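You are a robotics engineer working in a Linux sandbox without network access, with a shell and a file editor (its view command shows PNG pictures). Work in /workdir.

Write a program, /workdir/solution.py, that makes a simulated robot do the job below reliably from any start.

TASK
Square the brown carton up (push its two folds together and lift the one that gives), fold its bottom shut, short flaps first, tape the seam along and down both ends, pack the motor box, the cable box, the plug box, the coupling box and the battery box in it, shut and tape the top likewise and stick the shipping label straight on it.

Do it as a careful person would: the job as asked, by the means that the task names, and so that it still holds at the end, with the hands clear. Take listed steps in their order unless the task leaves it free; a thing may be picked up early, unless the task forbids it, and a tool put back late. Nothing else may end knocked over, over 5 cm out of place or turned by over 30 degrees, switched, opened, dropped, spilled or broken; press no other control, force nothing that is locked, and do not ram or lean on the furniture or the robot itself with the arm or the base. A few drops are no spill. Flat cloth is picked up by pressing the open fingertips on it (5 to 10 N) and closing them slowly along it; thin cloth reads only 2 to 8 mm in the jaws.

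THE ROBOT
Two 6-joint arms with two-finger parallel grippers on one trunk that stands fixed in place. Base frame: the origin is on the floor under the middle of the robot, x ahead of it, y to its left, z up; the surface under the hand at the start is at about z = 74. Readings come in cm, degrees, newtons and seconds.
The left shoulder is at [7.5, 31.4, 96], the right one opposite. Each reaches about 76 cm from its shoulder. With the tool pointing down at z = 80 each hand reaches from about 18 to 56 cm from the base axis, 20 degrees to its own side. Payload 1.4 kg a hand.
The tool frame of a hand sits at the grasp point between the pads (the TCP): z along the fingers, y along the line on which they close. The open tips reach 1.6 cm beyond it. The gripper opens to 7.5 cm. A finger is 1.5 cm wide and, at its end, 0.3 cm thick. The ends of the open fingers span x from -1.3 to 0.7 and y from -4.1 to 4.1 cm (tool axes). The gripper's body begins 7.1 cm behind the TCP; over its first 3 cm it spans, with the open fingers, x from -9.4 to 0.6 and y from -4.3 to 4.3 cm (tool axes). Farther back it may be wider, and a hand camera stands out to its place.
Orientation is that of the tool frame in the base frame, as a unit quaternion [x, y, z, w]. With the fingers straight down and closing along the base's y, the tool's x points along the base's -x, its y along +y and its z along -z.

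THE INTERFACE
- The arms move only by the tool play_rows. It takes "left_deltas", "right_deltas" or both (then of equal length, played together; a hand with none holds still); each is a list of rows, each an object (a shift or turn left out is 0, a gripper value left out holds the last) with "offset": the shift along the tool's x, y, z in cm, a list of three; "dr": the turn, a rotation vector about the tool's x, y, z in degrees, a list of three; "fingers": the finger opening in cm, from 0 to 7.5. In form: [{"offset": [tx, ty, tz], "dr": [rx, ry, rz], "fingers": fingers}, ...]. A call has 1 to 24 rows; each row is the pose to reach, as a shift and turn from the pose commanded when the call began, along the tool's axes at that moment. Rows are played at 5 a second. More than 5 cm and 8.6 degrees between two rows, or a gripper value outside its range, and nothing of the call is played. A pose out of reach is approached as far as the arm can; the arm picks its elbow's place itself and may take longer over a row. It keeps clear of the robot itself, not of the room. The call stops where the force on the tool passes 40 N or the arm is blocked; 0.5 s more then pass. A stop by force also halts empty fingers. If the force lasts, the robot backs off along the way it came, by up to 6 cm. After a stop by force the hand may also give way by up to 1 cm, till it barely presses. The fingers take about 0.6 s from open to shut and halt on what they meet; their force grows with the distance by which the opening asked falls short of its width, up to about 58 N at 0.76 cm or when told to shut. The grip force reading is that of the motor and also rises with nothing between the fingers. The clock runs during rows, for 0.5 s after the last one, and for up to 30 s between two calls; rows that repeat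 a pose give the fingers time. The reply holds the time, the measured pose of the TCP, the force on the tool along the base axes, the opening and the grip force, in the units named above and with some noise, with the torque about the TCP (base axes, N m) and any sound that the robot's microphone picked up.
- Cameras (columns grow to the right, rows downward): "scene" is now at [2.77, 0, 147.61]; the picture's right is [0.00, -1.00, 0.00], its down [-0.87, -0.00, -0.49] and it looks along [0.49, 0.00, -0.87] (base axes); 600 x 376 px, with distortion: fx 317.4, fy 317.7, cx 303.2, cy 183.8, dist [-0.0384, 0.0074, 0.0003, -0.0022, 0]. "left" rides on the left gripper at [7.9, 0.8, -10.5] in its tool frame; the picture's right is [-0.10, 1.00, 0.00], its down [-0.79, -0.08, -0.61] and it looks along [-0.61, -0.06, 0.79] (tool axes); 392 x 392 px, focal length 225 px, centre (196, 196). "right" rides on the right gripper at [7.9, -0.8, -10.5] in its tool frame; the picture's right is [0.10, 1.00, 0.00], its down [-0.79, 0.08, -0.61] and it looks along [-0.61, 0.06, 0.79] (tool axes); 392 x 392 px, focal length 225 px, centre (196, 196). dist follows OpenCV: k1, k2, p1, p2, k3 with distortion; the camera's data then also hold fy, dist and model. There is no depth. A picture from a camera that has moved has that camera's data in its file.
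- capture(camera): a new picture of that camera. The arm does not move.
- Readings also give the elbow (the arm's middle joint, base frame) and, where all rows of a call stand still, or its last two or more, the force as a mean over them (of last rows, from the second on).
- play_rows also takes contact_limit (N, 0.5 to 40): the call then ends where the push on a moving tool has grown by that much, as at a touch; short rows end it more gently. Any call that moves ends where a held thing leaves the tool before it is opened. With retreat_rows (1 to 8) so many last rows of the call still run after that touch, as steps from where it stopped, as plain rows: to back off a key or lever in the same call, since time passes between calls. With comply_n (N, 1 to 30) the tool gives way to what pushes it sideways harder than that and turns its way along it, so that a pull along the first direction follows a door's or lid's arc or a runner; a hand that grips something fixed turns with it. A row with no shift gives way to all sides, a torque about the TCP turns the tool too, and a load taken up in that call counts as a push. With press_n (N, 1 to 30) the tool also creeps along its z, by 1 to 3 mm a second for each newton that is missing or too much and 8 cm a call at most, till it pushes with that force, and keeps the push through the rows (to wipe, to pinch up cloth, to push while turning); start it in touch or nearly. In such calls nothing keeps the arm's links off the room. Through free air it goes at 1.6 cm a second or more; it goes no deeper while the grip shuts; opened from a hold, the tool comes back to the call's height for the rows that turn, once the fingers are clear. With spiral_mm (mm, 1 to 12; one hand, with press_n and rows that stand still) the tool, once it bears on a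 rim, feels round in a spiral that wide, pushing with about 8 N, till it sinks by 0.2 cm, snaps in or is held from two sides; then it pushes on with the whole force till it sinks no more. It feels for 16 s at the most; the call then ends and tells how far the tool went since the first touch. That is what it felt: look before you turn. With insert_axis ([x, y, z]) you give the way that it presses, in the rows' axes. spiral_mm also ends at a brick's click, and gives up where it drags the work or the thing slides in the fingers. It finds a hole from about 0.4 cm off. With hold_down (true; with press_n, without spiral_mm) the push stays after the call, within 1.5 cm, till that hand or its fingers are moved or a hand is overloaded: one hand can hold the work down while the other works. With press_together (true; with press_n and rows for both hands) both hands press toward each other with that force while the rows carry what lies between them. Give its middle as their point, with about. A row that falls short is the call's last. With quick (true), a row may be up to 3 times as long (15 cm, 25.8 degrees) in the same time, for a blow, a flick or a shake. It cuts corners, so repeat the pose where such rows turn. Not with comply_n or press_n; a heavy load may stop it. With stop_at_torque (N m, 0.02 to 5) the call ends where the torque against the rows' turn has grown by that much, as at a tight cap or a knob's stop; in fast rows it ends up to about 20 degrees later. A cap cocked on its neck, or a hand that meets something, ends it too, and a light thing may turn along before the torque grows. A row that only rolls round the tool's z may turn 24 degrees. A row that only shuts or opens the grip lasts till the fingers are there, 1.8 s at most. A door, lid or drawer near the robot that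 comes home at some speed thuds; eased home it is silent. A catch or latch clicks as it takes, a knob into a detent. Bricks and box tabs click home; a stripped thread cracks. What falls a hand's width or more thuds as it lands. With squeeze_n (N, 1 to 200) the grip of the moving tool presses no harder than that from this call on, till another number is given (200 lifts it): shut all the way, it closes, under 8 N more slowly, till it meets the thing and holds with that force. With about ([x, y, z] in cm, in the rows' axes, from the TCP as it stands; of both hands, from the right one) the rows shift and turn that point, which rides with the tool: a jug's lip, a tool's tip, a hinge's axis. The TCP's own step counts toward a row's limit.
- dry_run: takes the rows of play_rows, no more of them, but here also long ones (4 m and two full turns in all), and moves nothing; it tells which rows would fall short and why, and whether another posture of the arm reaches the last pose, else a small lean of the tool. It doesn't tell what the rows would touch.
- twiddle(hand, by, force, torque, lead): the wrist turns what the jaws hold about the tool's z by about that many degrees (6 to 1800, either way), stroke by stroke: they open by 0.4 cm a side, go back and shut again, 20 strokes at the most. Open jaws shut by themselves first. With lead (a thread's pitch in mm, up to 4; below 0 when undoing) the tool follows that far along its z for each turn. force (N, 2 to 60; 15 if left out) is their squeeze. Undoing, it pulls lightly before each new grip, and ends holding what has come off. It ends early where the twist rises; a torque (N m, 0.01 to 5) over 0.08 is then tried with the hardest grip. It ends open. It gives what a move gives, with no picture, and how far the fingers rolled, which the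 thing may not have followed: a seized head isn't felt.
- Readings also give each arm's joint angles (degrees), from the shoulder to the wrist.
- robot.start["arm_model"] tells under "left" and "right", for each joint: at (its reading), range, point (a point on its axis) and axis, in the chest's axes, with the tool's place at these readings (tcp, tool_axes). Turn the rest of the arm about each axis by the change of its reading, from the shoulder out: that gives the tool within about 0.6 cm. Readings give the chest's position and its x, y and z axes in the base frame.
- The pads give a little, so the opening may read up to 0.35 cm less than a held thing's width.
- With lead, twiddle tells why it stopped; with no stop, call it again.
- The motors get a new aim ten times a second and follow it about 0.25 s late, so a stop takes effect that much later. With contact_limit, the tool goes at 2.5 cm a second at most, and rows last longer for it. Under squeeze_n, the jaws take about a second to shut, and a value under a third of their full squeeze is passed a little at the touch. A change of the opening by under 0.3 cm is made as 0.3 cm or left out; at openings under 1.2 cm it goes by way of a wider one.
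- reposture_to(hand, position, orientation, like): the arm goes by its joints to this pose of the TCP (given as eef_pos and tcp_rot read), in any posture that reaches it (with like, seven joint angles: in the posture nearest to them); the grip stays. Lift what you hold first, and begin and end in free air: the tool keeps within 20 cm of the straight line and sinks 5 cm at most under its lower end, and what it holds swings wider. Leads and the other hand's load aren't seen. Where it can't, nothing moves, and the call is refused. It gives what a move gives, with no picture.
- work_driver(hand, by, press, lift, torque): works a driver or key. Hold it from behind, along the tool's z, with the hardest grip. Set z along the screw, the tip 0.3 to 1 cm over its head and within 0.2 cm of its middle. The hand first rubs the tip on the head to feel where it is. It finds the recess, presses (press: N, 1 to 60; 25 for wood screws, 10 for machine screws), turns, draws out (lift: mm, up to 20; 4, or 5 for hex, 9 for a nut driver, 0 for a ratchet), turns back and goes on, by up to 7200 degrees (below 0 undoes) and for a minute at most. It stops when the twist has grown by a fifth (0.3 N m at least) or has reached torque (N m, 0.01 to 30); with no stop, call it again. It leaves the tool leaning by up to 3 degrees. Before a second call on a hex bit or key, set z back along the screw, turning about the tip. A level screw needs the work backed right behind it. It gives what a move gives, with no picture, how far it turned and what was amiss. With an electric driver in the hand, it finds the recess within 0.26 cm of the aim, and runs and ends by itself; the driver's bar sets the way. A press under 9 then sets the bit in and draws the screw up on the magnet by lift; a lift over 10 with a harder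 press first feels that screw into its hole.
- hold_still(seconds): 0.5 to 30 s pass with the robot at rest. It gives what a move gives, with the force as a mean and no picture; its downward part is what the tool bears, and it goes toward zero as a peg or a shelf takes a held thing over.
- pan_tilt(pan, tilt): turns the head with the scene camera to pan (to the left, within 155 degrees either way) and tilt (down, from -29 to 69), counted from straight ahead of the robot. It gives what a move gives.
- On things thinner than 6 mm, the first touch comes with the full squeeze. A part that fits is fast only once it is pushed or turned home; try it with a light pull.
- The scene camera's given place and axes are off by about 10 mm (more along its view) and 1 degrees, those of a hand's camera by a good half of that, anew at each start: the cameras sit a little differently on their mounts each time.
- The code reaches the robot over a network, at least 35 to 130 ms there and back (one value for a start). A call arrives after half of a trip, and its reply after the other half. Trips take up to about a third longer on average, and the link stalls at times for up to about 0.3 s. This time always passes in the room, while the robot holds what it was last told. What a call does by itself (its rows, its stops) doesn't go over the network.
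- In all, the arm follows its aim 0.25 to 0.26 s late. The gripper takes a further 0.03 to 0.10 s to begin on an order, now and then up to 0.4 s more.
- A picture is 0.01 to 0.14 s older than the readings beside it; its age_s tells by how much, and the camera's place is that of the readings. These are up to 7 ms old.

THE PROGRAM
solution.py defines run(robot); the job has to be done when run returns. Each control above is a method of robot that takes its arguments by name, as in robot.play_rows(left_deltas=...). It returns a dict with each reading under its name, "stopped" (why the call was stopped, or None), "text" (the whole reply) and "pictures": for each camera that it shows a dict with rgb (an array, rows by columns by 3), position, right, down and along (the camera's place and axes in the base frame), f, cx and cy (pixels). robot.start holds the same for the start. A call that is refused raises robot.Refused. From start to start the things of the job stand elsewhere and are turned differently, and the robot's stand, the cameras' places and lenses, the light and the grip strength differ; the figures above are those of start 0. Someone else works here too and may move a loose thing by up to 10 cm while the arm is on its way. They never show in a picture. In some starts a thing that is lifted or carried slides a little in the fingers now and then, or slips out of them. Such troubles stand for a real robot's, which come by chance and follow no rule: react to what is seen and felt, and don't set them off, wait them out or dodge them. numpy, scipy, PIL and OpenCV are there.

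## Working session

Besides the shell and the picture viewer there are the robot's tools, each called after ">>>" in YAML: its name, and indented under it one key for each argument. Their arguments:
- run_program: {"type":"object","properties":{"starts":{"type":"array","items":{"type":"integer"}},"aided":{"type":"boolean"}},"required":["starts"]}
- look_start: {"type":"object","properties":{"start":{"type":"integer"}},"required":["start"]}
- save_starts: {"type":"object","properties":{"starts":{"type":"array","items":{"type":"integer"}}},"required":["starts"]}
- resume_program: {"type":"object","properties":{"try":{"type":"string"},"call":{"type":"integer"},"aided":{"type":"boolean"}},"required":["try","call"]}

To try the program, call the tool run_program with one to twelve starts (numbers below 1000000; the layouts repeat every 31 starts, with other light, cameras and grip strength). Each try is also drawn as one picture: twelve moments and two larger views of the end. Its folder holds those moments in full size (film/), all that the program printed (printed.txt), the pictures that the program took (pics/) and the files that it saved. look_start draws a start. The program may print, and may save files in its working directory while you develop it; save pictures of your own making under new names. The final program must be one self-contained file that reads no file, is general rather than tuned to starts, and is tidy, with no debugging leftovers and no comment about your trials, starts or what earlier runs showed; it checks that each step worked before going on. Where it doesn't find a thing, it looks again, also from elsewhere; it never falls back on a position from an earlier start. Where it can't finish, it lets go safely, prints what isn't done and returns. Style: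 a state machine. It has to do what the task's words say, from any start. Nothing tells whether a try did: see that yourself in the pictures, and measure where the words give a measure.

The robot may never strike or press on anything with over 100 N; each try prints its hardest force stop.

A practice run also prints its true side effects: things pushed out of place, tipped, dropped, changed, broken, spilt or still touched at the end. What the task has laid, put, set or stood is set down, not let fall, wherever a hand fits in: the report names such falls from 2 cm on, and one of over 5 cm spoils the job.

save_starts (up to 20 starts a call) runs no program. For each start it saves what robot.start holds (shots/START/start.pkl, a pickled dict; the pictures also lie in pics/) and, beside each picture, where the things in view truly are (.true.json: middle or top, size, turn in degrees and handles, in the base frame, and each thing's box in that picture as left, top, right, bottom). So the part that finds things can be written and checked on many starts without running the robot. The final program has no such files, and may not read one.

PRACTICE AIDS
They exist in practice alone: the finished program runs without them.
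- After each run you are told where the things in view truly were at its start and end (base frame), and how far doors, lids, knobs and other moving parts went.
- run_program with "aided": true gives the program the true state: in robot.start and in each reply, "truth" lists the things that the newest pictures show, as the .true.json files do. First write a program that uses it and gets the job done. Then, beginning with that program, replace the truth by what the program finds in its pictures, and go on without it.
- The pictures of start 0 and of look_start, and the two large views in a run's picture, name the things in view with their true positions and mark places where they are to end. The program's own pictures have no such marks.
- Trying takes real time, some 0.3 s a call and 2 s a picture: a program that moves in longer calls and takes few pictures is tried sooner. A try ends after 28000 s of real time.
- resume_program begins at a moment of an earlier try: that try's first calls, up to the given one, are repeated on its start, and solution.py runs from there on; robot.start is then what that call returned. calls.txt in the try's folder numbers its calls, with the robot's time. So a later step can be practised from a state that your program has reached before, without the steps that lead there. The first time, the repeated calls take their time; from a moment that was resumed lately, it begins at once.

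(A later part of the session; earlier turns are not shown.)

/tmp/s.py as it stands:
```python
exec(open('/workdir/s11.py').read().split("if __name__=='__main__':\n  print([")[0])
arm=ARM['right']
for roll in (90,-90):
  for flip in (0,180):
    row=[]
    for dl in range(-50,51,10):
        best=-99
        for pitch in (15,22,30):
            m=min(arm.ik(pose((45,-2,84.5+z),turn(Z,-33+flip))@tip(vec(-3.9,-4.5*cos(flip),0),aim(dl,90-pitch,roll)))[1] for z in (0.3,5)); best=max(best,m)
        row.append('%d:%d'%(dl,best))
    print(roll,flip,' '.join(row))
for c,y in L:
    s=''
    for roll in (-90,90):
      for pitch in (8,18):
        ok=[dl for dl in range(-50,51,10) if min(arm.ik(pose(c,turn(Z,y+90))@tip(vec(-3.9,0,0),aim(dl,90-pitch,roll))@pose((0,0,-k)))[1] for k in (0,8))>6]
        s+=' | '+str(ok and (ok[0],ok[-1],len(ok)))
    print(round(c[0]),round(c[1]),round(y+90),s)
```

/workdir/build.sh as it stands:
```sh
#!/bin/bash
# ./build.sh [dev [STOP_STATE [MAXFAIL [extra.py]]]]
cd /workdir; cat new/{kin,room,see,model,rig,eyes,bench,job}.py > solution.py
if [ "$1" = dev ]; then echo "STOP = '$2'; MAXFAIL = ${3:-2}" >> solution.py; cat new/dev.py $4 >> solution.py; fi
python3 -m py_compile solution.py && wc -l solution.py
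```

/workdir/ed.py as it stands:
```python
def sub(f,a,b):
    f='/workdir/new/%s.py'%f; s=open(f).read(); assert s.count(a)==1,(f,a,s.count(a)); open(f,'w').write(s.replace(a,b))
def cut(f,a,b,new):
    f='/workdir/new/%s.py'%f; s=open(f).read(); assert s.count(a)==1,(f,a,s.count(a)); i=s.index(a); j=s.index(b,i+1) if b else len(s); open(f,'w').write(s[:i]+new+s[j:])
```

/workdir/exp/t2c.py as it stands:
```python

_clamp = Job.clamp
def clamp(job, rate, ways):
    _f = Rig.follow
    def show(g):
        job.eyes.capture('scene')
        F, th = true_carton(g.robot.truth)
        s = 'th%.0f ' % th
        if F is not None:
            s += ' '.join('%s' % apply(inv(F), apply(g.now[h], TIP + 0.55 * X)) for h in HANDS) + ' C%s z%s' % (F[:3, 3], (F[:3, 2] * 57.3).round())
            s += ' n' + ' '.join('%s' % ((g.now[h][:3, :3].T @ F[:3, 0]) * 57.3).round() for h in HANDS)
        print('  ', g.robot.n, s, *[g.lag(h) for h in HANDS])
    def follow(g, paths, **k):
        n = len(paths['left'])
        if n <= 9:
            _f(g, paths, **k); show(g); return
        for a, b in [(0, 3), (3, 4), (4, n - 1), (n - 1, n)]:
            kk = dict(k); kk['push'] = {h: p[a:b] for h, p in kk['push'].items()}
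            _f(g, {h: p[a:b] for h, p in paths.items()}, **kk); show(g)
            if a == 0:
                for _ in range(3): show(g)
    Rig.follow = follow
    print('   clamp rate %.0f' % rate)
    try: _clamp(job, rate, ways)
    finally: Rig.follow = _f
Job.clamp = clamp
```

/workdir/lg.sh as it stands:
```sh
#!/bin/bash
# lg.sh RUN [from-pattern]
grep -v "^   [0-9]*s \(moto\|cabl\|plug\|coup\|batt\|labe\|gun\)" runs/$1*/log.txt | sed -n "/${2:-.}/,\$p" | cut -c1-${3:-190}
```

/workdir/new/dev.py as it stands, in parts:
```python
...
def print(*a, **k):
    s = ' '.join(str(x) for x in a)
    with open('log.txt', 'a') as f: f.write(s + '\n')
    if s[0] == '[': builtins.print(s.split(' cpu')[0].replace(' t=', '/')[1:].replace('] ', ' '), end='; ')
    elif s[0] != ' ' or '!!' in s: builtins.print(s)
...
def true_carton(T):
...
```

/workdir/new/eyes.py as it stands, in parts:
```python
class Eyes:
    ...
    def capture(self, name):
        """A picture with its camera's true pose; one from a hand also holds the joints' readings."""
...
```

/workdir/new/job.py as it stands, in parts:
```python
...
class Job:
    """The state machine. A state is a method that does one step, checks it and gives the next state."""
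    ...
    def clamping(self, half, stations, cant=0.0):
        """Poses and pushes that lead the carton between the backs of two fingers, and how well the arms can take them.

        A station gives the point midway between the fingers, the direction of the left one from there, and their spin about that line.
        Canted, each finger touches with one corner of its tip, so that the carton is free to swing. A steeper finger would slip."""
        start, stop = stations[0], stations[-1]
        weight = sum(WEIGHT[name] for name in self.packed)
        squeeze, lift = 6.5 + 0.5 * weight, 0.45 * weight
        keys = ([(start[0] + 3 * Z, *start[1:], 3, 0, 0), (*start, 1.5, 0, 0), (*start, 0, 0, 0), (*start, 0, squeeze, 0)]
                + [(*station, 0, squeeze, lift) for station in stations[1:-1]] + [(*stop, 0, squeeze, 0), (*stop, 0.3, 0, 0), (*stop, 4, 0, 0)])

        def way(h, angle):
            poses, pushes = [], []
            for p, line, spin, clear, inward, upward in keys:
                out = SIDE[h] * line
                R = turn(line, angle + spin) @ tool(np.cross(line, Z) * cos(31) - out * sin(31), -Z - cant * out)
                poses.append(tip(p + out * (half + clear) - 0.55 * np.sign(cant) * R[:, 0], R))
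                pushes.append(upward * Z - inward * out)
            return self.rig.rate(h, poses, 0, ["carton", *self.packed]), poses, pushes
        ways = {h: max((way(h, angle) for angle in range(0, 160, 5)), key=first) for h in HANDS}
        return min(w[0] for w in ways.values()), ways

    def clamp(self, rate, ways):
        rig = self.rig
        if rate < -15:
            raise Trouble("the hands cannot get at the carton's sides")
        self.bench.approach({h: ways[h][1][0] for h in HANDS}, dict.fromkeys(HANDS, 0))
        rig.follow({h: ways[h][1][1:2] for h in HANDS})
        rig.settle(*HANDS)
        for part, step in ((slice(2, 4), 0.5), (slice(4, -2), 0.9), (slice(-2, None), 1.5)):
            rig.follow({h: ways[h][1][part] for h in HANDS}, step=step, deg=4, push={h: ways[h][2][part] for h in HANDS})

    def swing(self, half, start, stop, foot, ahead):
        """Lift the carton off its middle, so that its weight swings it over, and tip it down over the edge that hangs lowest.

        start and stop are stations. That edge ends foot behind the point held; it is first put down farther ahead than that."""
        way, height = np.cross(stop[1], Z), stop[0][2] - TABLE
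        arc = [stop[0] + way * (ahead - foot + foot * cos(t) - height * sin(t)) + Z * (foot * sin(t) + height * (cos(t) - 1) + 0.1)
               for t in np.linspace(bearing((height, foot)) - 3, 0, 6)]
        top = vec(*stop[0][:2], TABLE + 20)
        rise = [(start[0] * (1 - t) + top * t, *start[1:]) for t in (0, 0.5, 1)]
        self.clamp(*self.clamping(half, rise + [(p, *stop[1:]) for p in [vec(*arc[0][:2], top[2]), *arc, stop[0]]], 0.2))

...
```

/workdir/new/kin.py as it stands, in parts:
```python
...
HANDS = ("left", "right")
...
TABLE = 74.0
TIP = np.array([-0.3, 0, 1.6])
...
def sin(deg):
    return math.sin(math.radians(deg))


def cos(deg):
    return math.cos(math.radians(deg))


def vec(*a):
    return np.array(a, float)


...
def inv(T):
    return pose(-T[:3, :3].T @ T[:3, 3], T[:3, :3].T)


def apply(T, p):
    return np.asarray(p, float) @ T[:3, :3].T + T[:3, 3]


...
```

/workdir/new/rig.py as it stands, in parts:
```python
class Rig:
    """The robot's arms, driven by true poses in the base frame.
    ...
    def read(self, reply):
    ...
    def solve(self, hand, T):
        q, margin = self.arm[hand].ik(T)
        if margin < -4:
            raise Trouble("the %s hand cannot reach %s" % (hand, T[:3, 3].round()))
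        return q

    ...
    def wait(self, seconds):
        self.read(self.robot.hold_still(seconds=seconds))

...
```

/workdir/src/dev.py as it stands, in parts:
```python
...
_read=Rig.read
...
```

>>> run_program:
  starts: [31,32,33,34,35,36]
  aided: true

```text
start 31: the program ran to its end; ended at 395 s after 249 calls; force stops 0; side effects: none; picture: runs/116_start31/film.png
truly, at the start (base frame, cm): brown carton middle [35.4, 5.1, 74.2], turned -76.0 degrees; motor box middle [27.3, 29.6, 76.1], turned 139.0 degrees; brown carton inside top [31.1, 4.0, 82.8], turned -76.0 degrees; cable box middle [40.1, 25.1, 75.8], turned -92.0 degrees; plug box middle [61.6, 6.8, 75.6], turned 144.0 degrees; coupling box middle [52.8, 30.6, 76.0], turned -119.0 degrees; battery box middle [55.6, 18.6, 75.3], turned 78.0 degrees; brown carton back bottom flap middle [30.5, -13.7, 75.2], turned to 0.0 degrees (shut 90.0, open 0.0); brown carton back wall middle [39.6, -11.4, 75.2], turned to 178.0 degrees (shut 90.0, open 0.0); brown carton left wall middle [34.5, 8.5, 74.9], turned to 2.0 degrees (shut 90.0, open 0.0); brown carton left top flap middle [43.3, 10.7, 74.9], turned to 0.0 degrees (shut 90.0, open 0.0); brown carton front bottom flap middle [26.3, 2.8, 74.2], turned to 0.0 degrees (shut 90.0, open 0.0); brown carton left bottom flap middle [25.8, 6.3, 74.9], turned to 0.0 degrees (shut 90.0, open 0.0); brown carton front top flap middle [44.5, 7.4, 74.2], turned to 0.0 degrees (shut 90.0, open 0.0); brown carton back top flap middle [48.7, -9.0, 75.2], turned to 0.0 degrees (shut 90.0, open 0.0); red tape gun middle [50.1, -42.4, 76.9], turned 32.0 degrees
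truly, at the end (base frame, cm): brown carton middle [42.8, -5.2, 87.6], turned -18.0 degrees; motor box middle [31.2, 40.3, 76.1], turned -157.0 degrees; brown carton inside top [45.5, 3.0, 92.1], turned -18.0 degrees; cable box middle [55.5, 40.9, 75.8], turned -134.0 degrees; plug box middle [44.8, 45.9, 75.6], turned -157.0 degrees; coupling box middle [52.8, 30.6, 76.0], turned -119.0 degrees; battery box middle [41.5, 29.1, 75.3], turned 88.0 degrees; shipping label middle [74.9, -43.0, 81.5], turned -65.0 degrees; red tape gun middle [38.2, -45.4, 76.9], turned 36.0 degrees
truly, parts that move: brown carton back bottom flap turns from 90 (shut) to 0 (open) degrees: 0 at the start, 0 to 0.1 on the way, 0.1 at the end; brown carton back wall turns from 90 (shut) to 0 (open) degrees: 178 at the start, 45 to 178 on the way, 120.5 at the end; brown carton left wall turns from 90 (shut) to 0 (open) degrees: 2 at the start, 2 to 135 on the way, 59.5 at the end; brown carton left top flap turns from 90 (shut) to 0 (open) degrees: 0 at the start, 0 to 0 on the way, 0 at the end; brown carton front bottom flap turns from 90 (shut) to 0 (open) degrees: 0 at the start, 0 to 0.7 on the way, 0.5 at the end; brown carton left bottom flap turns from 90 (shut) to 0 (open) degrees: 0 at the start, 0 to 1.3 on the way, 1.2 at the end; brown carton front top flap turns from 90 (shut) to 0 (open) degrees: 0 at the start, 0 to 0.2 on the way, 0.1 at the end; brown carton back top flap turns from 90 (shut) to 0 (open) degrees: 0 at the start, 0 to 1 on the way, 1 at the end
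1/2 calibrate; 57/100 survey; 61/104 stage_gun; 84/135 clear; 103/163 clear; 127/194 clear; 152/226 clear; 175/260 clear; 178/264 square; 197/303 turn_over; 215/338 bottom_short; Could not fold the bottom's short flaps: the hands cannot get at the carton's sides.
236/382 bottom_short; Could not fold the bottom's short flaps: the hands cannot get at the carton's sides.
243/389 bottom_short; Could not fold the bottom's short flaps: the hands cannot get at the carton's sides.
249/395 bottom_short;

start 32: the program ran to its end; ended at 305 s after 180 calls; force stops 1, the hardest at 40 N; side effects: none; picture: runs/116_start32/film.png
truly, at the start (base frame, cm): brown carton middle [32.0, 8.1, 74.2], turned -65.0 degrees; motor box middle [36.8, 47.3, 76.1], turned 42.0 degrees; brown carton inside top [28.0, 6.2, 82.8], turned -65.0 degrees; cable box middle [59.9, 19.9, 75.8], turned 18.0 degrees; plug box middle [49.3, 43.7, 75.6], turned 51.0 degrees; coupling box middle [38.1, 34.2, 76.0], turned -124.0 degrees; battery box middle [47.3, 25.8, 75.3], turned -122.0 degrees; shipping label middle [64.1, -33.0, 81.5], turned -90.0 degrees; brown carton front bottom flap middle [23.5, 4.1, 74.2], turned to 0.0 degrees (shut 90.0, open 0.0); brown carton left bottom flap middle [22.4, 7.5, 74.9], turned to 0.0 degrees (shut 90.0, open 0.0); brown carton back bottom flap middle [30.7, -11.3, 75.2], turned to 0.0 degrees (shut 90.0, open 0.0); brown carton left wall middle [30.5, 11.3, 74.9], turned to 2.0 degrees (shut 90.0, open 0.0); brown carton back wall middle [39.2, -7.3, 75.2], turned to 178.0 degrees (shut 90.0, open 0.0); brown carton left top flap middle [38.7, 15.1, 74.9], turned to 0.0 degrees (shut 90.0, open 0.0); brown carton front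 top flap middle [40.5, 12.1, 74.2], turned to 0.0 degrees (shut 90.0, open 0.0); brown carton back top flap middle [47.7, -3.3, 75.2], turned to 0.0 degrees (shut 90.0, open 0.0)
truly, at the end (base frame, cm): motor box middle [36.8, 47.3, 76.1], turned 42.0 degrees; brown carton inside top [24.0, 13.5, 82.9], turned -65.0 degrees; cable box middle [27.8, 56.1, 75.8], turned 81.0 degrees; plug box middle [49.3, 43.7, 75.6], turned 51.0 degrees; coupling box middle [57.7, 33.8, 76.0], turned -86.0 degrees; battery box middle [47.3, 25.8, 75.3], turned -122.0 degrees; shipping label middle [64.1, -33.0, 81.5], turned -90.0 degrees; red tape gun middle [37.7, -36.7, 76.9], turned 45.0 degrees; brown carton left top flap middle [34.7, 22.3, 74.8], turned to 0.2 degrees (shut 90.0, open 0.0); brown carton left wall middle [26.6, 18.5, 74.9], turned to 2.0 degrees (shut 90.0, open 0.0); brown carton front top flap middle [36.6, 19.3, 74.2], turned to 0.0 degrees (shut 90.0, open 0.0); brown carton left bottom flap middle [18.4, 14.7, 74.9], turned to 0.0 degrees (shut 90.0, open 0.0)
truly, parts that move: brown carton front bottom flap turns from 90 (shut) to 0 (open) degrees: 0 at the start, 0 to 0 on the way, -0 at the end; brown carton left bottom flap turns from 90 (shut) to 0 (open) degrees: 0 at the start, 0 to 0 on the way, 0 at the end; brown carton back bottom flap turns from 90 (shut) to 0 (open) degrees: 0 at the start, 0 to 0 on the way, 0 at the end; brown carton left wall turns from 90 (shut) to 0 (open) degrees: 2 at the start, 2 to 2 on the way, 2 at the end; brown carton back wall turns from 90 (shut) to 0 (open) degrees: 178 at the start, 178 to 178 on the way, 178 at the end; brown carton left top flap turns from 90 (shut) to 0 (open) degrees: 0 at the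 start, 0 to 0.2 on the way, 0.2 at the end; brown carton front top flap turns from 90 (shut) to 0 (open) degrees: 0 at the start, 0 to 0.1 on the way, 0 at the end; brown carton back top flap turns from 90 (shut) to 0 (open) degrees: 0 at the start, 0 to 0.1 on the way, 0.1 at the end
1/2 calibrate; 57/105 survey; 61/109 stage_gun; 81/138 clear; 103/167 clear; 124/201 clear; 127/205 square;    !! call 134 stopped: stopped in row 10 (left hand): the force on the tool passed its limit at 40 N (the readings are from after the stop); the commanded pose is now the measured one
Could not square the carton up: a move was cut short (stopped in row 10 (left hand): the force on the tool passed its limit at 40 N (the readings are from after the stop); the commanded pose is now the measured one).
142/229 square; Could not square the carton up: its folds do not give.
159/262 square; Could not square the carton up: its corners stand at 2 degrees.
180/305 square;

start 33: the program ran to its end; ended at 1292 s after 695 calls; force stops 1, the hardest at 40 N; side effects: none; picture: runs/116_start33/film.png
truly, at the start (base frame, cm): brown carton middle [39.1, -0.8, 74.2], turned -94.0 degrees; motor box middle [37.0, 40.0, 76.1], turned 100.0 degrees; brown carton inside top [34.6, -0.5, 82.8], turned -94.0 degrees; cable box middle [37.5, 25.2, 75.8], turned 104.0 degrees; plug box middle [65.6, 19.0, 75.6], turned -58.0 degrees; coupling box middle [60.8, 7.0, 76.0], turned -154.0 degrees; battery box middle [61.8, 29.9, 75.3], turned 89.0 degrees; shipping label middle [64.5, -38.0, 81.5], turned -90.0 degrees; brown carton front bottom flap middle [29.7, -0.1, 74.2], turned to 0.0 degrees (shut 90.0, open 0.0); brown carton left bottom flap middle [30.4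, 3.3, 74.9], turned to 0.0 degrees (shut 90.0, open 0.0); brown carton back bottom flap middle [28.6, -17.1, 75.2], turned to 0.0 degrees (shut 90.0, open 0.0); brown carton left wall middle [39.3, 2.7, 74.9], turned to 2.0 degrees (shut 90.0, open 0.0); brown carton back wall middle [38.0, -17.7, 75.2], turned to 178.0 degrees (shut 90.0, open 0.0); brown carton front top flap middle [48.5, -1.4, 74.2], turned to 0.0 degrees (shut 90.0, open 0.0); brown carton left top flap middle [48.3, 2.1, 74.9], turned to 0.0 degrees (shut 90.0, open 0.0); brown carton back top flap middle [47.3, -18.3, 75.2], turned to 0.0 degrees (shut 90.0, open 0.0)
truly, at the end (base frame, cm): brown carton middle [52.2, -5.6, 79.2], turned -158.0 degrees; shipping label middle [50.1, -1.1, 84.5], turned -68.0 degrees; red tape gun middle [40.4, -40.4, 76.9], turned 10.0 degrees
truly, parts that move: brown carton front bottom flap turns from 90 (shut) to 0 (open) degrees: 0 at the start, 0 to 90.4 on the way, 90 at the end; brown carton left bottom flap turns from 90 (shut) to 0 (open) degrees: 0 at the start, 0 to 156.6 on the way, 89.7 at the end; brown carton back bottom flap turns from 90 (shut) to 0 (open) degrees: 0 at the start, 0 to 90.4 on the way, 90 at the end; brown carton left wall turns from 90 (shut) to 0 (open) degrees: 2 at the start, 2 to 135 on the way, 90.4 at the end; brown carton back wall turns from 90 (shut) to 0 (open) degrees: 178 at the start, 45 to 178 on the way, 89.6 at the end; brown carton front top flap turns from 90 (shut) to 0 (open) degrees: 0 at the start, 0 to 90.3 on the way, 90.1 at the end; brown carton left top flap turns from 90 (shut) to 0 (open) degrees: 0 at the start, -23.5 to 120.8 on the way, 89.9 at the end; brown carton back top flap turns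 from 90 (shut) to 0 (open) degrees: 0 at the start, 0 to 90.3 on the way, 89.9 at the end
1/1 calibrate; 58/112 survey; 62/117 stage_gun; 79/145 clear; 100/177 clear; 121/209 clear; 144/247 clear; 164/280 clear; 167/286 square; 183/323 turn_over; 198/352 bottom_short; 209/379 bottom_long; 246/455 tape_bottom; 304/580 turn_upright; 323/622 pack; 348/662 pack; 376/708 pack; 407/757 pack; 430/797 pack; Could not pack the boxes: the battery has slid in the fingers.
469/854 pack; 500/899 top_short; 513/928 top_long; 542/986 tape_top; 611/1132 label;    !! call 637 stopped: stopped in row 1 (right hand): the force on the tool passed its limit at 40 N (the readings are from after the stop); the commanded pose is now the measured one
Could not stick the label on: a move was cut short (stopped in row 1 (right hand): the force on the tool passed its limit at 40 N (the readings are from after the stop); the commanded pose is now the measured one).
644/1192 label; 675/1264 return_gun; The carton is packed, taped and labelled.

start 34: the program ran to its end; ended at 461 s after 283 calls; force stops 0; side effects: none; picture: runs/116_start34/film.png
truly, at the start (base frame, cm): brown carton middle [42.8, 0.9, 74.2], turned -64.0 degrees; motor box middle [40.8, 30.3, 76.1], turned -101.0 degrees; brown carton inside top [38.8, -1.0, 82.8], turned -64.0 degrees; cable box middle [62.9, 32.6, 75.8], turned -74.0 degrees; plug box middle [30.2, 24.2, 75.6], turned -97.0 degrees; coupling box middle [72.7, -1.3, 76.0], turned 117.0 degrees; battery box middle [64.2, 14.8, 75.3], turned -124.0 degrees; brown carton front bottom flap middle [34.3, -3.2, 74.2], turned to 0.0 degrees (shut 90.0, open 0.0); brown carton back bottom flap middle [41.8, -18.5, 75.2], turned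 to 0.0 degrees (shut 90.0, open 0.0); brown carton left bottom flap middle [33.2, 0.1, 74.9], turned to 0.0 degrees (shut 90.0, open 0.0); brown carton back wall middle [50.2, -14.4, 75.2], turned to 178.0 degrees (shut 90.0, open 0.0); brown carton left wall middle [41.2, 4.1, 74.9], turned to 2.0 degrees (shut 90.0, open 0.0); brown carton front top flap middle [51.2, 5.0, 74.2], turned to 0.0 degrees (shut 90.0, open 0.0); brown carton left top flap middle [49.3, 8.0, 74.9], turned to 0.0 degrees (shut 90.0, open 0.0); brown carton back top flap middle [58.7, -10.2, 75.2], turned to 0.0 degrees (shut 90.0, open 0.0); red tape gun middle [45.5, -42.9, 76.9], turned 5.0 degrees
truly, at the end (base frame, cm): brown carton middle [43.1, -9.0, 87.6], turned -5.0 degrees; motor box middle [35.1, 45.6, 76.1], turned -152.0 degrees; brown carton inside top [43.8, -0.4, 92.1], turned -5.0 degrees; cable box middle [58.6, 31.9, 75.8], turned -75.0 degrees; plug box middle [51.6, 42.7, 75.6], turned 16.0 degrees; coupling box middle [47.8, 33.4, 76.0], turned 95.0 degrees; battery box middle [41.5, 28.6, 75.3], turned -62.0 degrees; shipping label middle [73.6, -37.1, 81.5], turned -55.0 degrees; red tape gun middle [41.1, -45.7, 76.9], turned 33.0 degrees
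truly, parts that move: brown carton front bottom flap turns from 90 (shut) to 0 (open) degrees: 0 at the start, 0 to 0 on the way, -0 at the end; brown carton back bottom flap turns from 90 (shut) to 0 (open) degrees: 0 at the start, 0 to 0.1 on the way, 0 at the end; brown carton left bottom flap turns from 90 (shut) to 0 (open) degrees: 0 at the start, 0 to 1.1 on the way, 1 at the end; brown carton back wall turns from 90 (shut) to 0 (open) degrees: 178 at the start, 45 to 178 on the way, 118.5 at the end; brown carton left wall turns from 90 (shut) to 0 (open) degrees: 2 at the start, 2 to 135 on the way, 61.5 at the end; brown carton front top flap turns from 90 (shut) to 0 (open) degrees: 0 at the start, 0 to 0.2 on the way, 0.1 at the end; brown carton left top flap turns from 90 (shut) to 0 (open) degrees: 0 at the start, 0 to 0.3 on the way, 0.3 at the end; brown carton back top flap turns from 90 (shut) to 0 (open) degrees: 0 at the start, 0 to 1.6 on the way, 1.3 at the end
1/2 calibrate; 57/99 survey; 61/103 stage_gun; 87/136 clear; 108/168 clear; 131/200 clear; 157/235 clear; 170/254 clear; 182/277 clear; 194/300 clear; 221/339 clear; 224/346 square; 240/383 turn_over; 257/415 bottom_short; Could not fold the bottom's short flaps: the hands cannot get at the carton's sides.
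277/455 bottom_short; Could not fold the bottom's short flaps: the hands cannot get at the carton's sides.
283/461 bottom_short;

start 35: the program ran to its end; ended at 1221 s after 683 calls; force stops 0; side effects: none; picture: runs/116_start35/film.png
truly, at the start (base frame, cm): motor box middle [52.5, 30.9, 76.1], turned -37.0 degrees; brown carton inside top [44.6, -3.7, 82.8], turned -104.0 degrees; cable box middle [71.6, 4.0, 75.8], turned 166.0 degrees; plug box middle [71.5, 19.3, 75.6], turned -166.0 degrees; coupling box middle [43.9, 15.3, 76.0], turned -162.0 degrees; battery box middle [60.0, 20.5, 75.3], turned -16.0 degrees; brown carton back bottom flap middle [35.5, -18.9, 75.2], turned to 0.0 degrees (shut 90.0, open 0.0); brown carton front bottom flap middle [39.8, -2.4, 74.2], turned to 0.0 degrees (shut 90.0, open 0.0); brown carton back wall middle [44.6, -21.2, 75.2], turned to 178.0 degrees (shut 90.0, open 0.0); brown carton left bottom flap middle [41.0, 0.9, 74.9], turned to 0.0 degrees (shut 90.0, open 0.0); brown carton left wall middle [49.7, -1.4, 74.9], turned to 2.0 degrees (shut 90.0, open 0.0); brown carton back top flap middle [53.7, -23.6, 75.2], turned to 0.0 degrees (shut 90.0, open 0.0); brown carton front top flap middle [58.0, -7.1, 74.2], turned to 0.0 degrees (shut 90.0, open 0.0); brown carton left top flap middle [58.5, -3.6, 74.9], turned to 0.0 degrees (shut 90.0, open 0.0)
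truly, at the end (base frame, cm): brown carton middle [51.8, -5.7, 79.2], turned -156.0 degrees; shipping label middle [49.9, -2.2, 84.5], turned -69.0 degrees; red tape gun middle [50.2, -43.8, 76.9], turned 2.0 degrees
truly, parts that move: brown carton back bottom flap turns from 90 (shut) to 0 (open) degrees: 0 at the start, -1.9 to 90.4 on the way, 90 at the end; brown carton front bottom flap turns from 90 (shut) to 0 (open) degrees: 0 at the start, -1.5 to 90.3 on the way, 90 at the end; brown carton back wall turns from 90 (shut) to 0 (open) degrees: 178 at the start, 45 to 178 on the way, 89.1 at the end; brown carton left bottom flap turns from 90 (shut) to 0 (open) degrees: 0 at the start, 0 to 159.3 on the way, 89.7 at the end; brown carton left wall turns from 90 (shut) to 0 (open) degrees: 2 at the start, 2 to 135 on the way, 90.9 at the end; brown carton back top flap turns from 90 (shut) to 0 (open) degrees: 0 at the start, 0 to 90.3 on the way, 90.1 at the end; brown carton front top flap turns from 90 (shut) to 0 (open) degrees: 0 at the start, 0 to 90.3 on the way, 90.2 at the end; brown carton left top flap turns from 90 (shut) to 0 (open) degrees: 0 at the start, 0 to 122 on the way, 89.9 at the end
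1/2 calibrate; 56/95 survey; 60/99 stage_gun; 83/130 clear; 104/160 clear; 128/195 clear; Could not make room for the carton: the plug is no longer where it was.
141/219 clear; 164/251 clear; 178/273 clear; 197/306 clear; 200/311 square; 220/355 turn_over; 233/383 bottom_short; 244/409 bottom_long; 280/482 tape_bottom; 343/610 turn_upright; 361/650 pack; 387/691 pack; 415/735 pack; 442/777 pack; 468/818 pack; 498/862 top_short; 511/891 top_long; 537/942 tape_top; 613/1090 label; 658/1189 return_gun; The carton is packed, taped and labelled.

start 36: the program ran to its end; ended at 554 s after 317 calls; force stops 0; side effects: pk gun is still touched; picture: runs/116_start36/film.png
truly, at the start (base frame, cm): motor box middle [29.4, 34.7, 76.1], turned 141.0 degrees; brown carton inside top [41.8, -5.0, 82.8], turned -72.0 degrees; cable box middle [43.1, 36.5, 75.8], turned -53.0 degrees; plug box middle [46.1, 23.4, 75.6], turned 46.0 degrees; coupling box middle [61.2, 18.5, 76.0], turned -121.0 degrees; battery box middle [65.6, 9.7, 75.3], turned -130.0 degrees; shipping label middle [69.2, -41.6, 81.5], turned -75.0 degrees; brown carton left bottom flap middle [36.4, -3.1, 74.9], turned to 0.0 degrees (shut 90.0, open 0.0); brown carton front bottom flap middle [37.1, -6.6, 74.2], turned to 0.0 degrees (shut 90.0, open 0.0); brown carton left wall middle [44.9, -0.3, 74.9], turned to 2.0 degrees (shut 90.0, open 0.0); brown carton back bottom flap middle [42.3, -22.7, 75.2], turned to 0.0 degrees (shut 90.0, open 0.0); brown carton back wall middle [51.2, -19.8, 75.2], turned to 178.0 degrees (shut 90.0, open 0.0); brown carton left top flap middle [53.5, 2.4, 74.9], turned to 0.0 degrees (shut 90.0, open 0.0); brown carton front top flap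 middle [54.9, -0.8, 74.2], turned to 0.0 degrees (shut 90.0, open 0.0); brown carton back top flap middle [60.2, -16.9, 75.2], turned to 0.0 degrees (shut 90.0, open 0.0)
truly, at the end (base frame, cm): brown carton middle [40.4, -11.6, 87.6], turned -27.0 degrees; motor box middle [29.4, 34.7, 76.1], turned 141.0 degrees; brown carton inside top [44.3, -3.8, 92.1], turned -27.0 degrees; cable box middle [43.1, 36.5, 75.8], turned -53.0 degrees; plug box middle [60.1, 33.4, 75.6], turned 5.0 degrees; coupling box middle [52.4, 43.0, 76.0], turned -74.0 degrees; battery box middle [43.7, 49.5, 75.3], turned -62.0 degrees; shipping label middle [69.2, -41.6, 81.5], turned -75.0 degrees; brown carton back bottom flap middle [46.9, -0.2, 92.7], turned to 90.3 degrees (shut 90.0, open 0.0); red tape gun middle [22.1, 10.3, 100.6], turned -27.0 degrees; brown carton left bottom flap middle [37.5, -0.5, 92.0], turned to 93.9 degrees (shut 90.0, open 0.0); brown carton front bottom flap middle [42.4, -7.7, 92.7], turned to 90.3 degrees (shut 90.0, open 0.0); brown carton back wall middle [48.9, 3.6, 87.6], turned to 92.2 degrees (shut 90.0, open 0.0); brown carton left wall middle [33.8, 1.6, 87.6], turned to 87.8 degrees (shut 90.0, open 0.0); brown carton back top flap middle [48.8, 3.6, 78.3], turned to 0.7 degrees (shut 90.0, open 0.0); brown carton left top flap middle [33.8, 1.6, 78.7], turned to 0.0 degrees (shut 90.0, open 0.0)
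truly, parts that move: brown carton left bottom flap turns from 90 (shut) to 0 (open) degrees: 0 at the start, 0 to 159.6 on the way, 93.9 at the end; brown carton front bottom flap turns from 90 (shut) to 0 (open) degrees: 0 at the start, -1.6 to 90.4 on the way, 90.3 at the end; brown carton left wall turns from 90 (shut) to 0 (open) degrees: 2 at the start, 2 to 135 on the way, 87.8 at the end; brown carton back bottom flap turns from 90 (shut) to 0 (open) degrees: 0 at the start, -2.7 to 90.3 on the way, 90.3 at the end; brown carton back wall turns from 90 (shut) to 0 (open) degrees: 178 at the start, 45 to 178 on the way, 92.2 at the end; brown carton left top flap turns from 90 (shut) to 0 (open) degrees: 0 at the start, 0 to 0 on the way, 0 at the end; brown carton front top flap turns from 90 (shut) to 0 (open) degrees: 0 at the start, 0 to 0.9 on the way, 0.9 at the end; brown carton back top flap turns from 90 (shut) to 0 (open) degrees: 0 at the start, 0 to 1 on the way, 0.7 at the end
1/2 calibrate; 57/102 survey; 61/106 stage_gun; 87/140 clear; 108/167 clear; 131/200 clear; 151/231 clear; 154/236 square; Could not square the carton up: its folds do not give.
172/270 square; 188/308 turn_over; 202/335 bottom_short; 211/358 bottom_long; 236/410 tape_bottom;    !! call 249 stopped: stopped in row 2 (right hand): the arm was blocked; the commanded pose is now the measured one
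Could not tape the bottom: a move was cut short (stopped in row 2 (right hand): the arm was blocked; the commanded pose is now the measured one).
272/476 tape_bottom;    !! call 307 short {'right': (array([ 96.,   8.,   0., 131., -43., 139., -52.]), array([ 16. ,  13.1, 102.9]))}
Could not tape the bottom: a move was cut short (right hand out of reach, approached as far as the arm can: row 6 (row 6: the arm would meet the robot's body; short by 1.2 cm and 2.0 degrees)).
   !! call 310 short {'right': (array([ 96.,   8.,   0., 129., -43., 140., -53.]), array([ 16.1,  13.5, 104.4]))}
   !! call 313 short {'right': (array([ 96.,   8.,   0., 129., -43., 140., -53.]), array([ 16.1,  13.5, 104.4]))}
   !! call 316 short {'right': (array([ 96.,   8.,   0., 129., -43., 140., -53.]), array([ 16.1,  13.5, 104.5]))}
317/554 tape_bottom;
```

```bash
cd /workdir; ./lg.sh 116_start31 "square cpu" 170; ./lg.sh 116_start34 "square cpu" 170; grep -A3 "turn_over cpu" runs/116_start3[356]/log.txt | grep "carton \[" | cut -c1-150
```

```text
[178 t=264] square cpu23
   179s carton [35  5 14  1]  q0.99
   196s carton [36  4 14 83] e[-0.7  0.2 -0. ] 0 tilt0 th86  q0.72
[197 t=303] turn_over cpu25
   198s carton [36  4 14 83] e[-0.7  0.3 -0. ] 0 tilt0 th86  q0.71
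   211s carton UNSEEN q0.43
   214H carton [ 43   2 -47  96   1  -5  14   0] e[-1.4  2.6 -0.1] 0 tilt0 th60  q0.56
[215 t=338] bottom_short cpu29
   217s carton [ 44  -1 -47 120   1   2   3   4]  q0.72
   231s carton [ 49   1 -18 121   1   1   2   4]  q0.79
Could not fold the bottom's short flaps: the hands cannot get at the carton's sides.
[236 t=382] bottom_short cpu42
   237s carton [ 49   1 -18 121   1   1   2   4]  q0.79
Could not fold the bottom's short flaps: the hands cannot get at the carton's sides.
[243 t=389] bottom_short cpu43
   244s carton [ 49   1 -18 121   1   1   2   4]  q0.79
Could not fold the bottom's short flaps: the hands cannot get at the carton's sides.
[249 t=395] bottom_short cpu44
[224 t=346] square cpu32
   225s carton [42  1 27  1]  q0.98
   239s carton [42  3 26 89] e[-0.5  0.1  0. ] -0 tilt0 th87  q0.74
[240 t=383] turn_over cpu35
   241s carton [42  3 26 89] e[-0.5  0.1  0. ] -0 tilt0 th87  q0.75
   256s carton [ 43  -5 -32 114   4   4   1  -1]  q0.78
[257 t=415] bottom_short cpu37
   258s carton [ 43  -5 -32 114   4   4   0  -1]  q0.79
   268s carton UNSEEN q0.38
   271H carton [ 48  -2  -6 117   0   4  -3  -1] e[-0.3 -0.1 -0.1] -1 tilt0 th62  q0.68
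Could not fold the bottom's short flaps: the hands cannot get at the carton's sides.
[277 t=455] bottom_short cpu43
   278s carton [ 48  -2  -5 119   2   6   0   1]  q0.67
Could not fold the bottom's short flaps: the hands cannot get at the carton's sides.
[283 t=461] bottom_short cpu44
runs/116_start33/log.txt-   184s carton [39  2 -2 83] e[-0.8  0.2 -0.1] 1 tilt1 th87  q0.72
runs/116_start33/log.txt-   187s carton [39  2 -2 85] e[-0.7 -0.1 -0. ] 1 tilt0 th87  q0.74
runs/116_start33/log.txt-   197s carton [ 42   0 -90  92   0   0   4   3] e[-0.5 -0.1 -0. ] 1 tilt0 th87  q0.73
runs/116_start35/log.txt-   221s carton [ 47 -11 -13  82] e[-0.3  0.9 -0. ] 1 tilt0 th87  q0.65
runs/116_start35/log.txt-   232s carton [ 42   0 -90  96   0   2   5   1] e[-0.2 -0.1 -0.1] 0 tilt0 th84  q0.80
runs/116_start36/log.txt-   189s carton [45  0 18 88]  q0.69
runs/116_start36/log.txt-   201s carton [ 42   0 -90  97   0   2   5   1] e[-0.2 -0.  -0. ] -0 tilt0 th83  q0.67
```

```bash
cd /workdir; python3 - <<'E'
s=open('exp/t2c.py').read()
s=s.replace("[(0, 3), (3, 4), (4, n - 1), (n - 1, n)]","[(0, 2), (2, 3), (3, 4), (4, n - 1), (n - 1, n)]").replace("""            if a == 0:
                for _ in range(3): show(g)
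""","").replace("(g.now[h][:3, :3].T @ F[:3, 0])","(g.now[h][:3, :3].T @ F[:3, :3] @ vec(sin(th), cos(th), 0))")
open('exp/t2c.py','w').write(s)
E
./build.sh dev bottom_short 1 "exp/t2c.py"
```

```text
2020 solution.py
```

>>> resume_program:
  try: "116_start34"
  call: 240
  aided: true

```text
start 34: the program ran to its end; ended at 413 s after 23 calls; force stops 0; side effects: none; picture: runs/117_start34/film.png
truly, at the start (base frame, cm): brown carton middle [42.8, 0.9, 74.2], turned -64.0 degrees; motor box middle [40.8, 30.3, 76.1], turned -101.0 degrees; brown carton inside top [38.8, -1.0, 82.8], turned -64.0 degrees; cable box middle [62.9, 32.6, 75.8], turned -74.0 degrees; plug box middle [30.2, 24.2, 75.6], turned -97.0 degrees; coupling box middle [72.7, -1.3, 76.0], turned 117.0 degrees; battery box middle [64.2, 14.8, 75.3], turned -124.0 degrees; brown carton front bottom flap middle [34.3, -3.2, 74.2], turned to 0.0 degrees (shut 90.0, open 0.0); brown carton back bottom flap middle [41.8, -18.5, 75.2], turned to 0.0 degrees (shut 90.0, open 0.0); brown carton left bottom flap middle [33.2, 0.1, 74.9], turned to 0.0 degrees (shut 90.0, open 0.0); brown carton back wall middle [50.2, -14.4, 75.2], turned to 178.0 degrees (shut 90.0, open 0.0); brown carton left wall middle [41.2, 4.1, 74.9], turned to 2.0 degrees (shut 90.0, open 0.0); brown carton front top flap middle [51.2, 5.0, 74.2], turned to 0.0 degrees (shut 90.0, open 0.0); brown carton left top flap middle [49.3, 8.0, 74.9], turned to 0.0 degrees (shut 90.0, open 0.0); brown carton back top flap middle [58.7, -10.2, 75.2], turned to 0.0 degrees (shut 90.0, open 0.0); red tape gun middle [45.5, -42.9, 76.9], turned 5.0 degrees
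truly, at the end (base frame, cm): brown carton middle [32.9, 0.6, 87.6], turned -90.0 degrees; motor box middle [35.1, 45.6, 76.1], turned -152.0 degrees; brown carton inside top [41.6, 0.6, 92.1], turned -90.0 degrees; cable box middle [58.6, 31.9, 75.8], turned -75.0 degrees; plug box middle [51.6, 42.7, 75.6], turned 16.0 degrees; coupling box middle [47.8, 33.4, 76.0], turned 95.0 degrees; battery box middle [41.5, 28.6, 75.3], turned -62.0 degrees; shipping label middle [73.6, -37.1, 81.5], turned -55.0 degrees; red tape gun middle [41.1, -45.7, 76.9], turned 33.0 degrees; brown carton left bottom flap middle [41.6, 12.2, 96.6], turned to 0.0 degrees (shut 90.0, open 0.0); brown carton right bottom flap middle [41.7, -12.2, 96.6], turned to -0.0 degrees (shut 90.0, open 0.0); brown carton left wall middle [41.6, 12.2, 87.6], turned to 85.9 degrees (shut 90.0, open 0.0); brown carton right wall middle [41.7, -12.2, 87.6], turned to 85.9 degrees (shut 90.0, open 0.0)
truly, parts that move: brown carton front bottom flap turns from 90 (shut) to 0 (open) degrees: 0 at the start, 0 to 0 on the way, 0 at the end; brown carton back bottom flap turns from 90 (shut) to 0 (open) degrees: 0 at the start, 0 to 0.1 on the way, 0.1 at the end; brown carton left bottom flap turns from 90 (shut) to 0 (open) degrees: 0 at the start, 0 to 0 on the way, 0 at the end; brown carton back wall turns from 90 (shut) to 0 (open) degrees: 178 at the start, 45 to 178 on the way, 94.1 at the end; brown carton left wall turns from 90 (shut) to 0 (open) degrees: 2 at the start, 2 to 135 on the way, 85.9 at the end; brown carton front top flap turns from 90 (shut) to 0 (open) degrees: 0 at the start, 0 to 0 on the way, 0 at the end; brown carton left top flap turns from 90 (shut) to 0 (open) degrees: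 0 at the start, 0 to 0.3 on the way, 0.3 at the end; brown carton back top flap turns from 90 (shut) to 0 (open) degrees: 0 at the start, 0 to 0.1 on the way, 0.1 at the end
241/384 turn_over; 263/413 bottom_short;
```

```bash
cd /workdir; ./lg.sh 117_start34 "" 220
```

```text
[241 t=384] turn_over cpu1
   242s carton [42  3 26 89] e[-0.5  0.1  0. ] -0 tilt0 th87  q0.75
   clamp rate 24
   246 th87 [14.3 -0.1 -3. ] [-13.6   0.1  -2.9] C[42.2  2.3 82.9] z[51. 25.  0.] n[ -9.  47. -31.] [ 6. 50. 28.] [-0.1  0.  -0.1] [0.1 0.  0. ]
   248 th88 [12.4  0.  -2.9] [-12.2  -0.1  -2.8] C[42.2  2.5 82.9] z[51. 25.  0.] n[ -9.  47. -32.] [ 6. 50. 28.] [ 0.3 -0.1  0. ] [ 0.2  0.  -0.2]
   250 th87 [12.4  0.5 -3.1] [-12.3   0.7  -3. ] C[40.8 -0.8 90.9] z[-14.  -6. -55.] n[-12.  48. -28.] [ 6. 47. 32.] [ 0.1 -0.2 -0.2] [-0.1 -0.2 -0.4]
   252 th87 [12.3  0.4 -3. ] [-12.3   0.5  -3.2] C[34.   0.3 90.5] z[  6.   1. -57.] n[-13.  47. -29.] [ 3. 47. 33.] [ 0.2  0.1 -0.1] [-0.4  0.3 -0.5]
   254 th87 [12.3  0.3 -3. ] [-12.4   0.4  -3.2] C[34.1  0.2 89.1] z[  6.   1. -57.] n[-13.  47. -30.] [ 3. 47. 32.] [ 0.2 -0.  -0.2] [-0.4  0.2 -0.5]
   256 th86 [12.2  0.5 -3. ] [-12.3   0.4  -3. ] C[41.5  0.1 87.6] z[  0.   0. -57.] n[-11.  48. -29.] [ 6. 47. 32.] [-0.2 -0.1  0.1] [0.  0.2 0.2]
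   258 th86 [12.2  0.4 -2.9] [-12.3   0.4  -3. ] C[41.5  0.1 87.6] z[  0.   0. -57.] n[-12.  48. -29.] [ 6. 47. 33.] [-0.2 -0.1  0.2] [0.  0.2 0.3]
   260 th86 [16.5  0.5 -2.6] [-16.6   0.5  -2.8] C[41.6  0.  87.6] z[  0.  -0. -57.] n[-12.  48. -28.] [ 6. 47. 32.] [ 0.   0.1 -0.1] [ 0.2 -0.2  0.1]
   262s carton [ 41   0 -89  95   4   4   4  -1] e[-0.3 -0.  -0. ] 1 tilt0 th86  q0.78
[263 t=413] bottom_short cpu5
```

```bash
cd /workdir; cat > exp/t2d.py <<'E'

_clamp = Job.clamp
def clamp(job, rate, ways):
    g = job.rig; _read = Rig.read
    def read(g, reply):
        _read(g, reply)
        job.eyes.capture('scene')
        F, th = true_carton(g.robot.truth)
        s = 'th%.0f ' % th
        if F is not None:
            s += ' '.join('%s' % apply(inv(F), apply(g.now[h], TIP + 0.55 * X)) for h in HANDS) + ' C%s z%s' % (F[:3, 3], (F[:3, 2] * 57.3).round())
            s += ' n' + ' '.join('%s' % ((g.now[h][:3, :3].T @ F[:3, :3] @ vec(sin(th), cos(th), 0)) * 57.3).round() for h in HANDS)
        print('  ', g.robot.n, s, *[apply(g.now[h], TIP) for h in HANDS])
        return reply
    Rig.read = read
    print('   clamp rate %.0f' % rate, [(h, np.array([g.solve(h, T) for T in ways[h][1][3:9]]).round()) for h in HANDS])
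    try: _clamp(job, rate, ways)
    finally: Rig.read = _read
Job.clamp = clamp
E
./build.sh dev bottom_short 1 "exp/t2d.py"
```

```text
2015 solution.py
```

>>> resume_program:
  try: "116_start34"
  call: 240
  aided: true

```text
start 34: the program ran to its end; ended at 415 s after 24 calls; force stops 0; side effects: none; picture: runs/118_start34/film.png
truly, at the start (base frame, cm): brown carton middle [42.8, 0.9, 74.2], turned -64.0 degrees; motor box middle [40.8, 30.3, 76.1], turned -101.0 degrees; brown carton inside top [38.8, -1.0, 82.8], turned -64.0 degrees; cable box middle [62.9, 32.6, 75.8], turned -74.0 degrees; plug box middle [30.2, 24.2, 75.6], turned -97.0 degrees; coupling box middle [72.7, -1.3, 76.0], turned 117.0 degrees; battery box middle [64.2, 14.8, 75.3], turned -124.0 degrees; brown carton front bottom flap middle [34.3, -3.2, 74.2], turned to 0.0 degrees (shut 90.0, open 0.0); brown carton back bottom flap middle [41.8, -18.5, 75.2], turned to 0.0 degrees (shut 90.0, open 0.0); brown carton left bottom flap middle [33.2, 0.1, 74.9], turned to 0.0 degrees (shut 90.0, open 0.0); brown carton back wall middle [50.2, -14.4, 75.2], turned to 178.0 degrees (shut 90.0, open 0.0); brown carton left wall middle [41.2, 4.1, 74.9], turned to 2.0 degrees (shut 90.0, open 0.0); brown carton front top flap middle [51.2, 5.0, 74.2], turned to 0.0 degrees (shut 90.0, open 0.0); brown carton left top flap middle [49.3, 8.0, 74.9], turned to 0.0 degrees (shut 90.0, open 0.0); brown carton back top flap middle [58.7, -10.2, 75.2], turned to 0.0 degrees (shut 90.0, open 0.0); red tape gun middle [45.5, -42.9, 76.9], turned 5.0 degrees
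truly, at the end (base frame, cm): brown carton middle [36.3, -4.1, 87.6], turned -48.0 degrees; motor box middle [35.1, 45.6, 76.1], turned -152.0 degrees; brown carton inside top [42.7, 1.7, 92.1], turned -48.0 degrees; cable box middle [58.6, 31.9, 75.8], turned -75.0 degrees; plug box middle [51.6, 42.7, 75.6], turned 16.0 degrees; coupling box middle [47.8, 33.4, 76.0], turned 95.0 degrees; battery box middle [41.5, 28.6, 75.3], turned -62.0 degrees; shipping label middle [73.6, -37.1, 81.5], turned -55.0 degrees; red tape gun middle [41.1, -45.7, 76.9], turned 33.0 degrees
truly, parts that move: brown carton front bottom flap turns from 90 (shut) to 0 (open) degrees: 0 at the start, 0 to 0 on the way, 0 at the end; brown carton back bottom flap turns from 90 (shut) to 0 (open) degrees: 0 at the start, 0 to 0.1 on the way, 0.1 at the end; brown carton left bottom flap turns from 90 (shut) to 0 (open) degrees: 0 at the start, 0 to 0.8 on the way, 0.8 at the end; brown carton back wall turns from 90 (shut) to 0 (open) degrees: 178 at the start, 91.7 to 178 on the way, 115.5 at the end; brown carton left wall turns from 90 (shut) to 0 (open) degrees: 2 at the start, 2 to 88.3 on the way, 64.5 at the end; brown carton front top flap turns from 90 (shut) to 0 (open) degrees: 0 at the start, 0 to 0 on the way, -0 at the end; brown carton left top flap turns from 90 (shut) to 0 (open) degrees: 0 at the start, 0 to 0.3 on the way, 0.3 at the end; brown carton back top flap turns from 90 (shut) to 0 (open) degrees: 0 at the start, 0 to 0.8 on the way, 0.8 at the end
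241/384 turn_over; 264/415 bottom_short;
```

```bash
cd /workdir; cat runs/118_start34/log.txt | cut -c1-200
```

```text
[241 t=384] turn_over cpu1
   242s carton [42  3 26 89] e[-0.5  0.1  0. ] -0 tilt0 th87  q0.74
   242s labe(73 -37 36)e(-0.5 0.5 0.0 1) q0.77
   242s cabl(57 31 104)e(-1.4 -0.7 -0.0 -1) q0.85
   242s gun(41 -46 35)e(0.2 0.1 0.0 2) q0.86
   242s plug(50 42 -158)e(-1.1 -1.0 -0.0 6) q0.59
   242s moto(34 44 28)e(-0.8 -1.2 0.0 0) q0.94
   242s batt(41 28 -152)e(-0.6 -0.6 -0.0 0) q0.76
   242s coup(47 33 5)e(-0.9 -0.6 -0.0 0) q0.92
   clamp rate 24 [('left', array([[ 19.,   3., 144.,   1.,  78.,  54.],
       [ 19.,  -2., 134.,  16.,  78.,  54.],
       [ 19.,  -4., 122.,  30.,  78.,  55.],
       [ 14.,   2., 115.,  41.,  64.,  25.],
       [ 14.,   3., 117.,  38.,  64.,  25.],
       [ 14.,   6., 114.,  38.,  63.,  24.]])), ('right', array([[ 12.,  26., 127., -21.,  47.,  -2.],
       [ 10.,  19., 120.,  -7.,  46.,  -3.],
       [  9.,  16., 111.,   7.,  45.,  -4.],
       [ 23., -26., 152.,  -5.,  78.,  23.],
       [ 23., -24., 154., -10.,  78.,  23.],
       [ 21., -20., 152., -12.,  77.,  22.]]))]
   244 th87 [15.6  3.  -3. ] [-15.    3.1  -2.9] C[42.2  2.4 82.9] z[51. 25.  0.] n[ -9.  47. -32.] [ 6. 50. 28.] [33.  15.3 86. ] [ 46.6 -12.3  86.3]
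   247 th87 [14.4 -0.2 -3.1] [-13.6   0.1  -3. ] C[42.2  2.4 82.9] z[51. 25.  0.] n[ -9.  47. -31.] [ 6. 50. 28.] [33.5 14.2 82.8] [ 45.9 -11.   83.3]
   249 th87 [13.9  0.1 -3.1] [-13.6   0.2  -2.8] C[42.2  2.4 82.9] z[51. 25.  0.] n[ -8.  46. -33.] [ 6. 50. 28.] [33.6 13.7 83.1] [ 46.1 -11.   83.4]
   251 th87 [14.4 -0.3 -3.1] [-13.6   0.   -2.8] C[42.2  2.4 82.9] z[51. 25.  0.] n[ -9.  47. -31.] [ 6. 50. 28.] [33.5 14.2 82.7] [ 46.1 -11.   83.3]
   253 th87 [14.5 -0.3 -3.3] [-13.5  -0.   -2.9] C[42.2  2.4 82.9] z[51. 25.  0.] n[ -8.  47. -32.] [ 6. 50. 28.] [33.3 14.2 82.7] [ 46.  -11.   83.2]
   255 th88 [12.3  0.2 -3.1] [-12.2  -0.3  -3. ] C[42.2  2.6 82.9] z[51. 25. -0.] n[ -9.  47. -31.] [ 7. 49. 28.] [34.4 12.6 83.1] [45.2 -9.6 83. ]
   257 th61 [12.2  1.4 -8. ] [-3.6 -9.8 -7.1] C[42.6 -0.2 87.6] z[ -0.  -0. -57.] n[ -3.  45. -36.] [10. 46. 32.] [35.9 10.  95.7] [38.1 -9.4 95.2]
   259 th64 [10.2  5.5 -4.2] [-3.5 -8.4 -4.1] C[44.5 -1.5 87.6] z[  0.   0. -57.] n[ 10.  42. -37.] [18. 49. 23.] [42.3  9.8 91.9] [41.1 -9.9 92.1]
   261 th64 [15.  10.1 -2.7] [ -9.4 -11.8  -2.6] C[44.5 -1.5 87.6] z[  0.   0. -57.] n[  8.  47. -32.] [19. 52. 16.] [42.5 16.4 90.4] [ 42.5 -16.5  90.7]
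   263s carton [ 45  -2 -49 110   2  11   5   1]  q0.54
[264 t=415] bottom_short cpu5
```

```bash
cd /workdir; python3 - <<'E'
from ed import *
sub('job', """        for part, step in ((slice(2, 4), 0.5), (slice(4, -2), 0.9), (slice(-2, None), 1.5)):
            rig.follow({h: ways[h][1][part] for h in HANDS}, step=step, deg=4, push={h: ways[h][2][part] for h in HANDS})
""", """        for part, step in ((slice(2, 6), 0.5), (slice(6, -2), 0.6), (slice(-2, None), 1.5)):
            rig.follow({h: ways[h][1][part] for h in HANDS}, step=step, deg=2, push={h: ways[h][2][part] for h in HANDS})
            rig.wait(1.5)
""")
sub('job', "top = vec(*stop[0][:2], TABLE + 20)", "top = vec(*stop[0][:2], TABLE + 21.5)")
sub('job', "squeeze, lift = 6.5 + 0.5 * weight", "squeeze, lift = 8 + 0.4 * weight")
E
sed -i "s/, \[(h, np.array(\[g.solve.*/)/" exp/t2d.py; ./build.sh dev bottom_short 1 "exp/t2d.py"
```

```text
2016 solution.py
```

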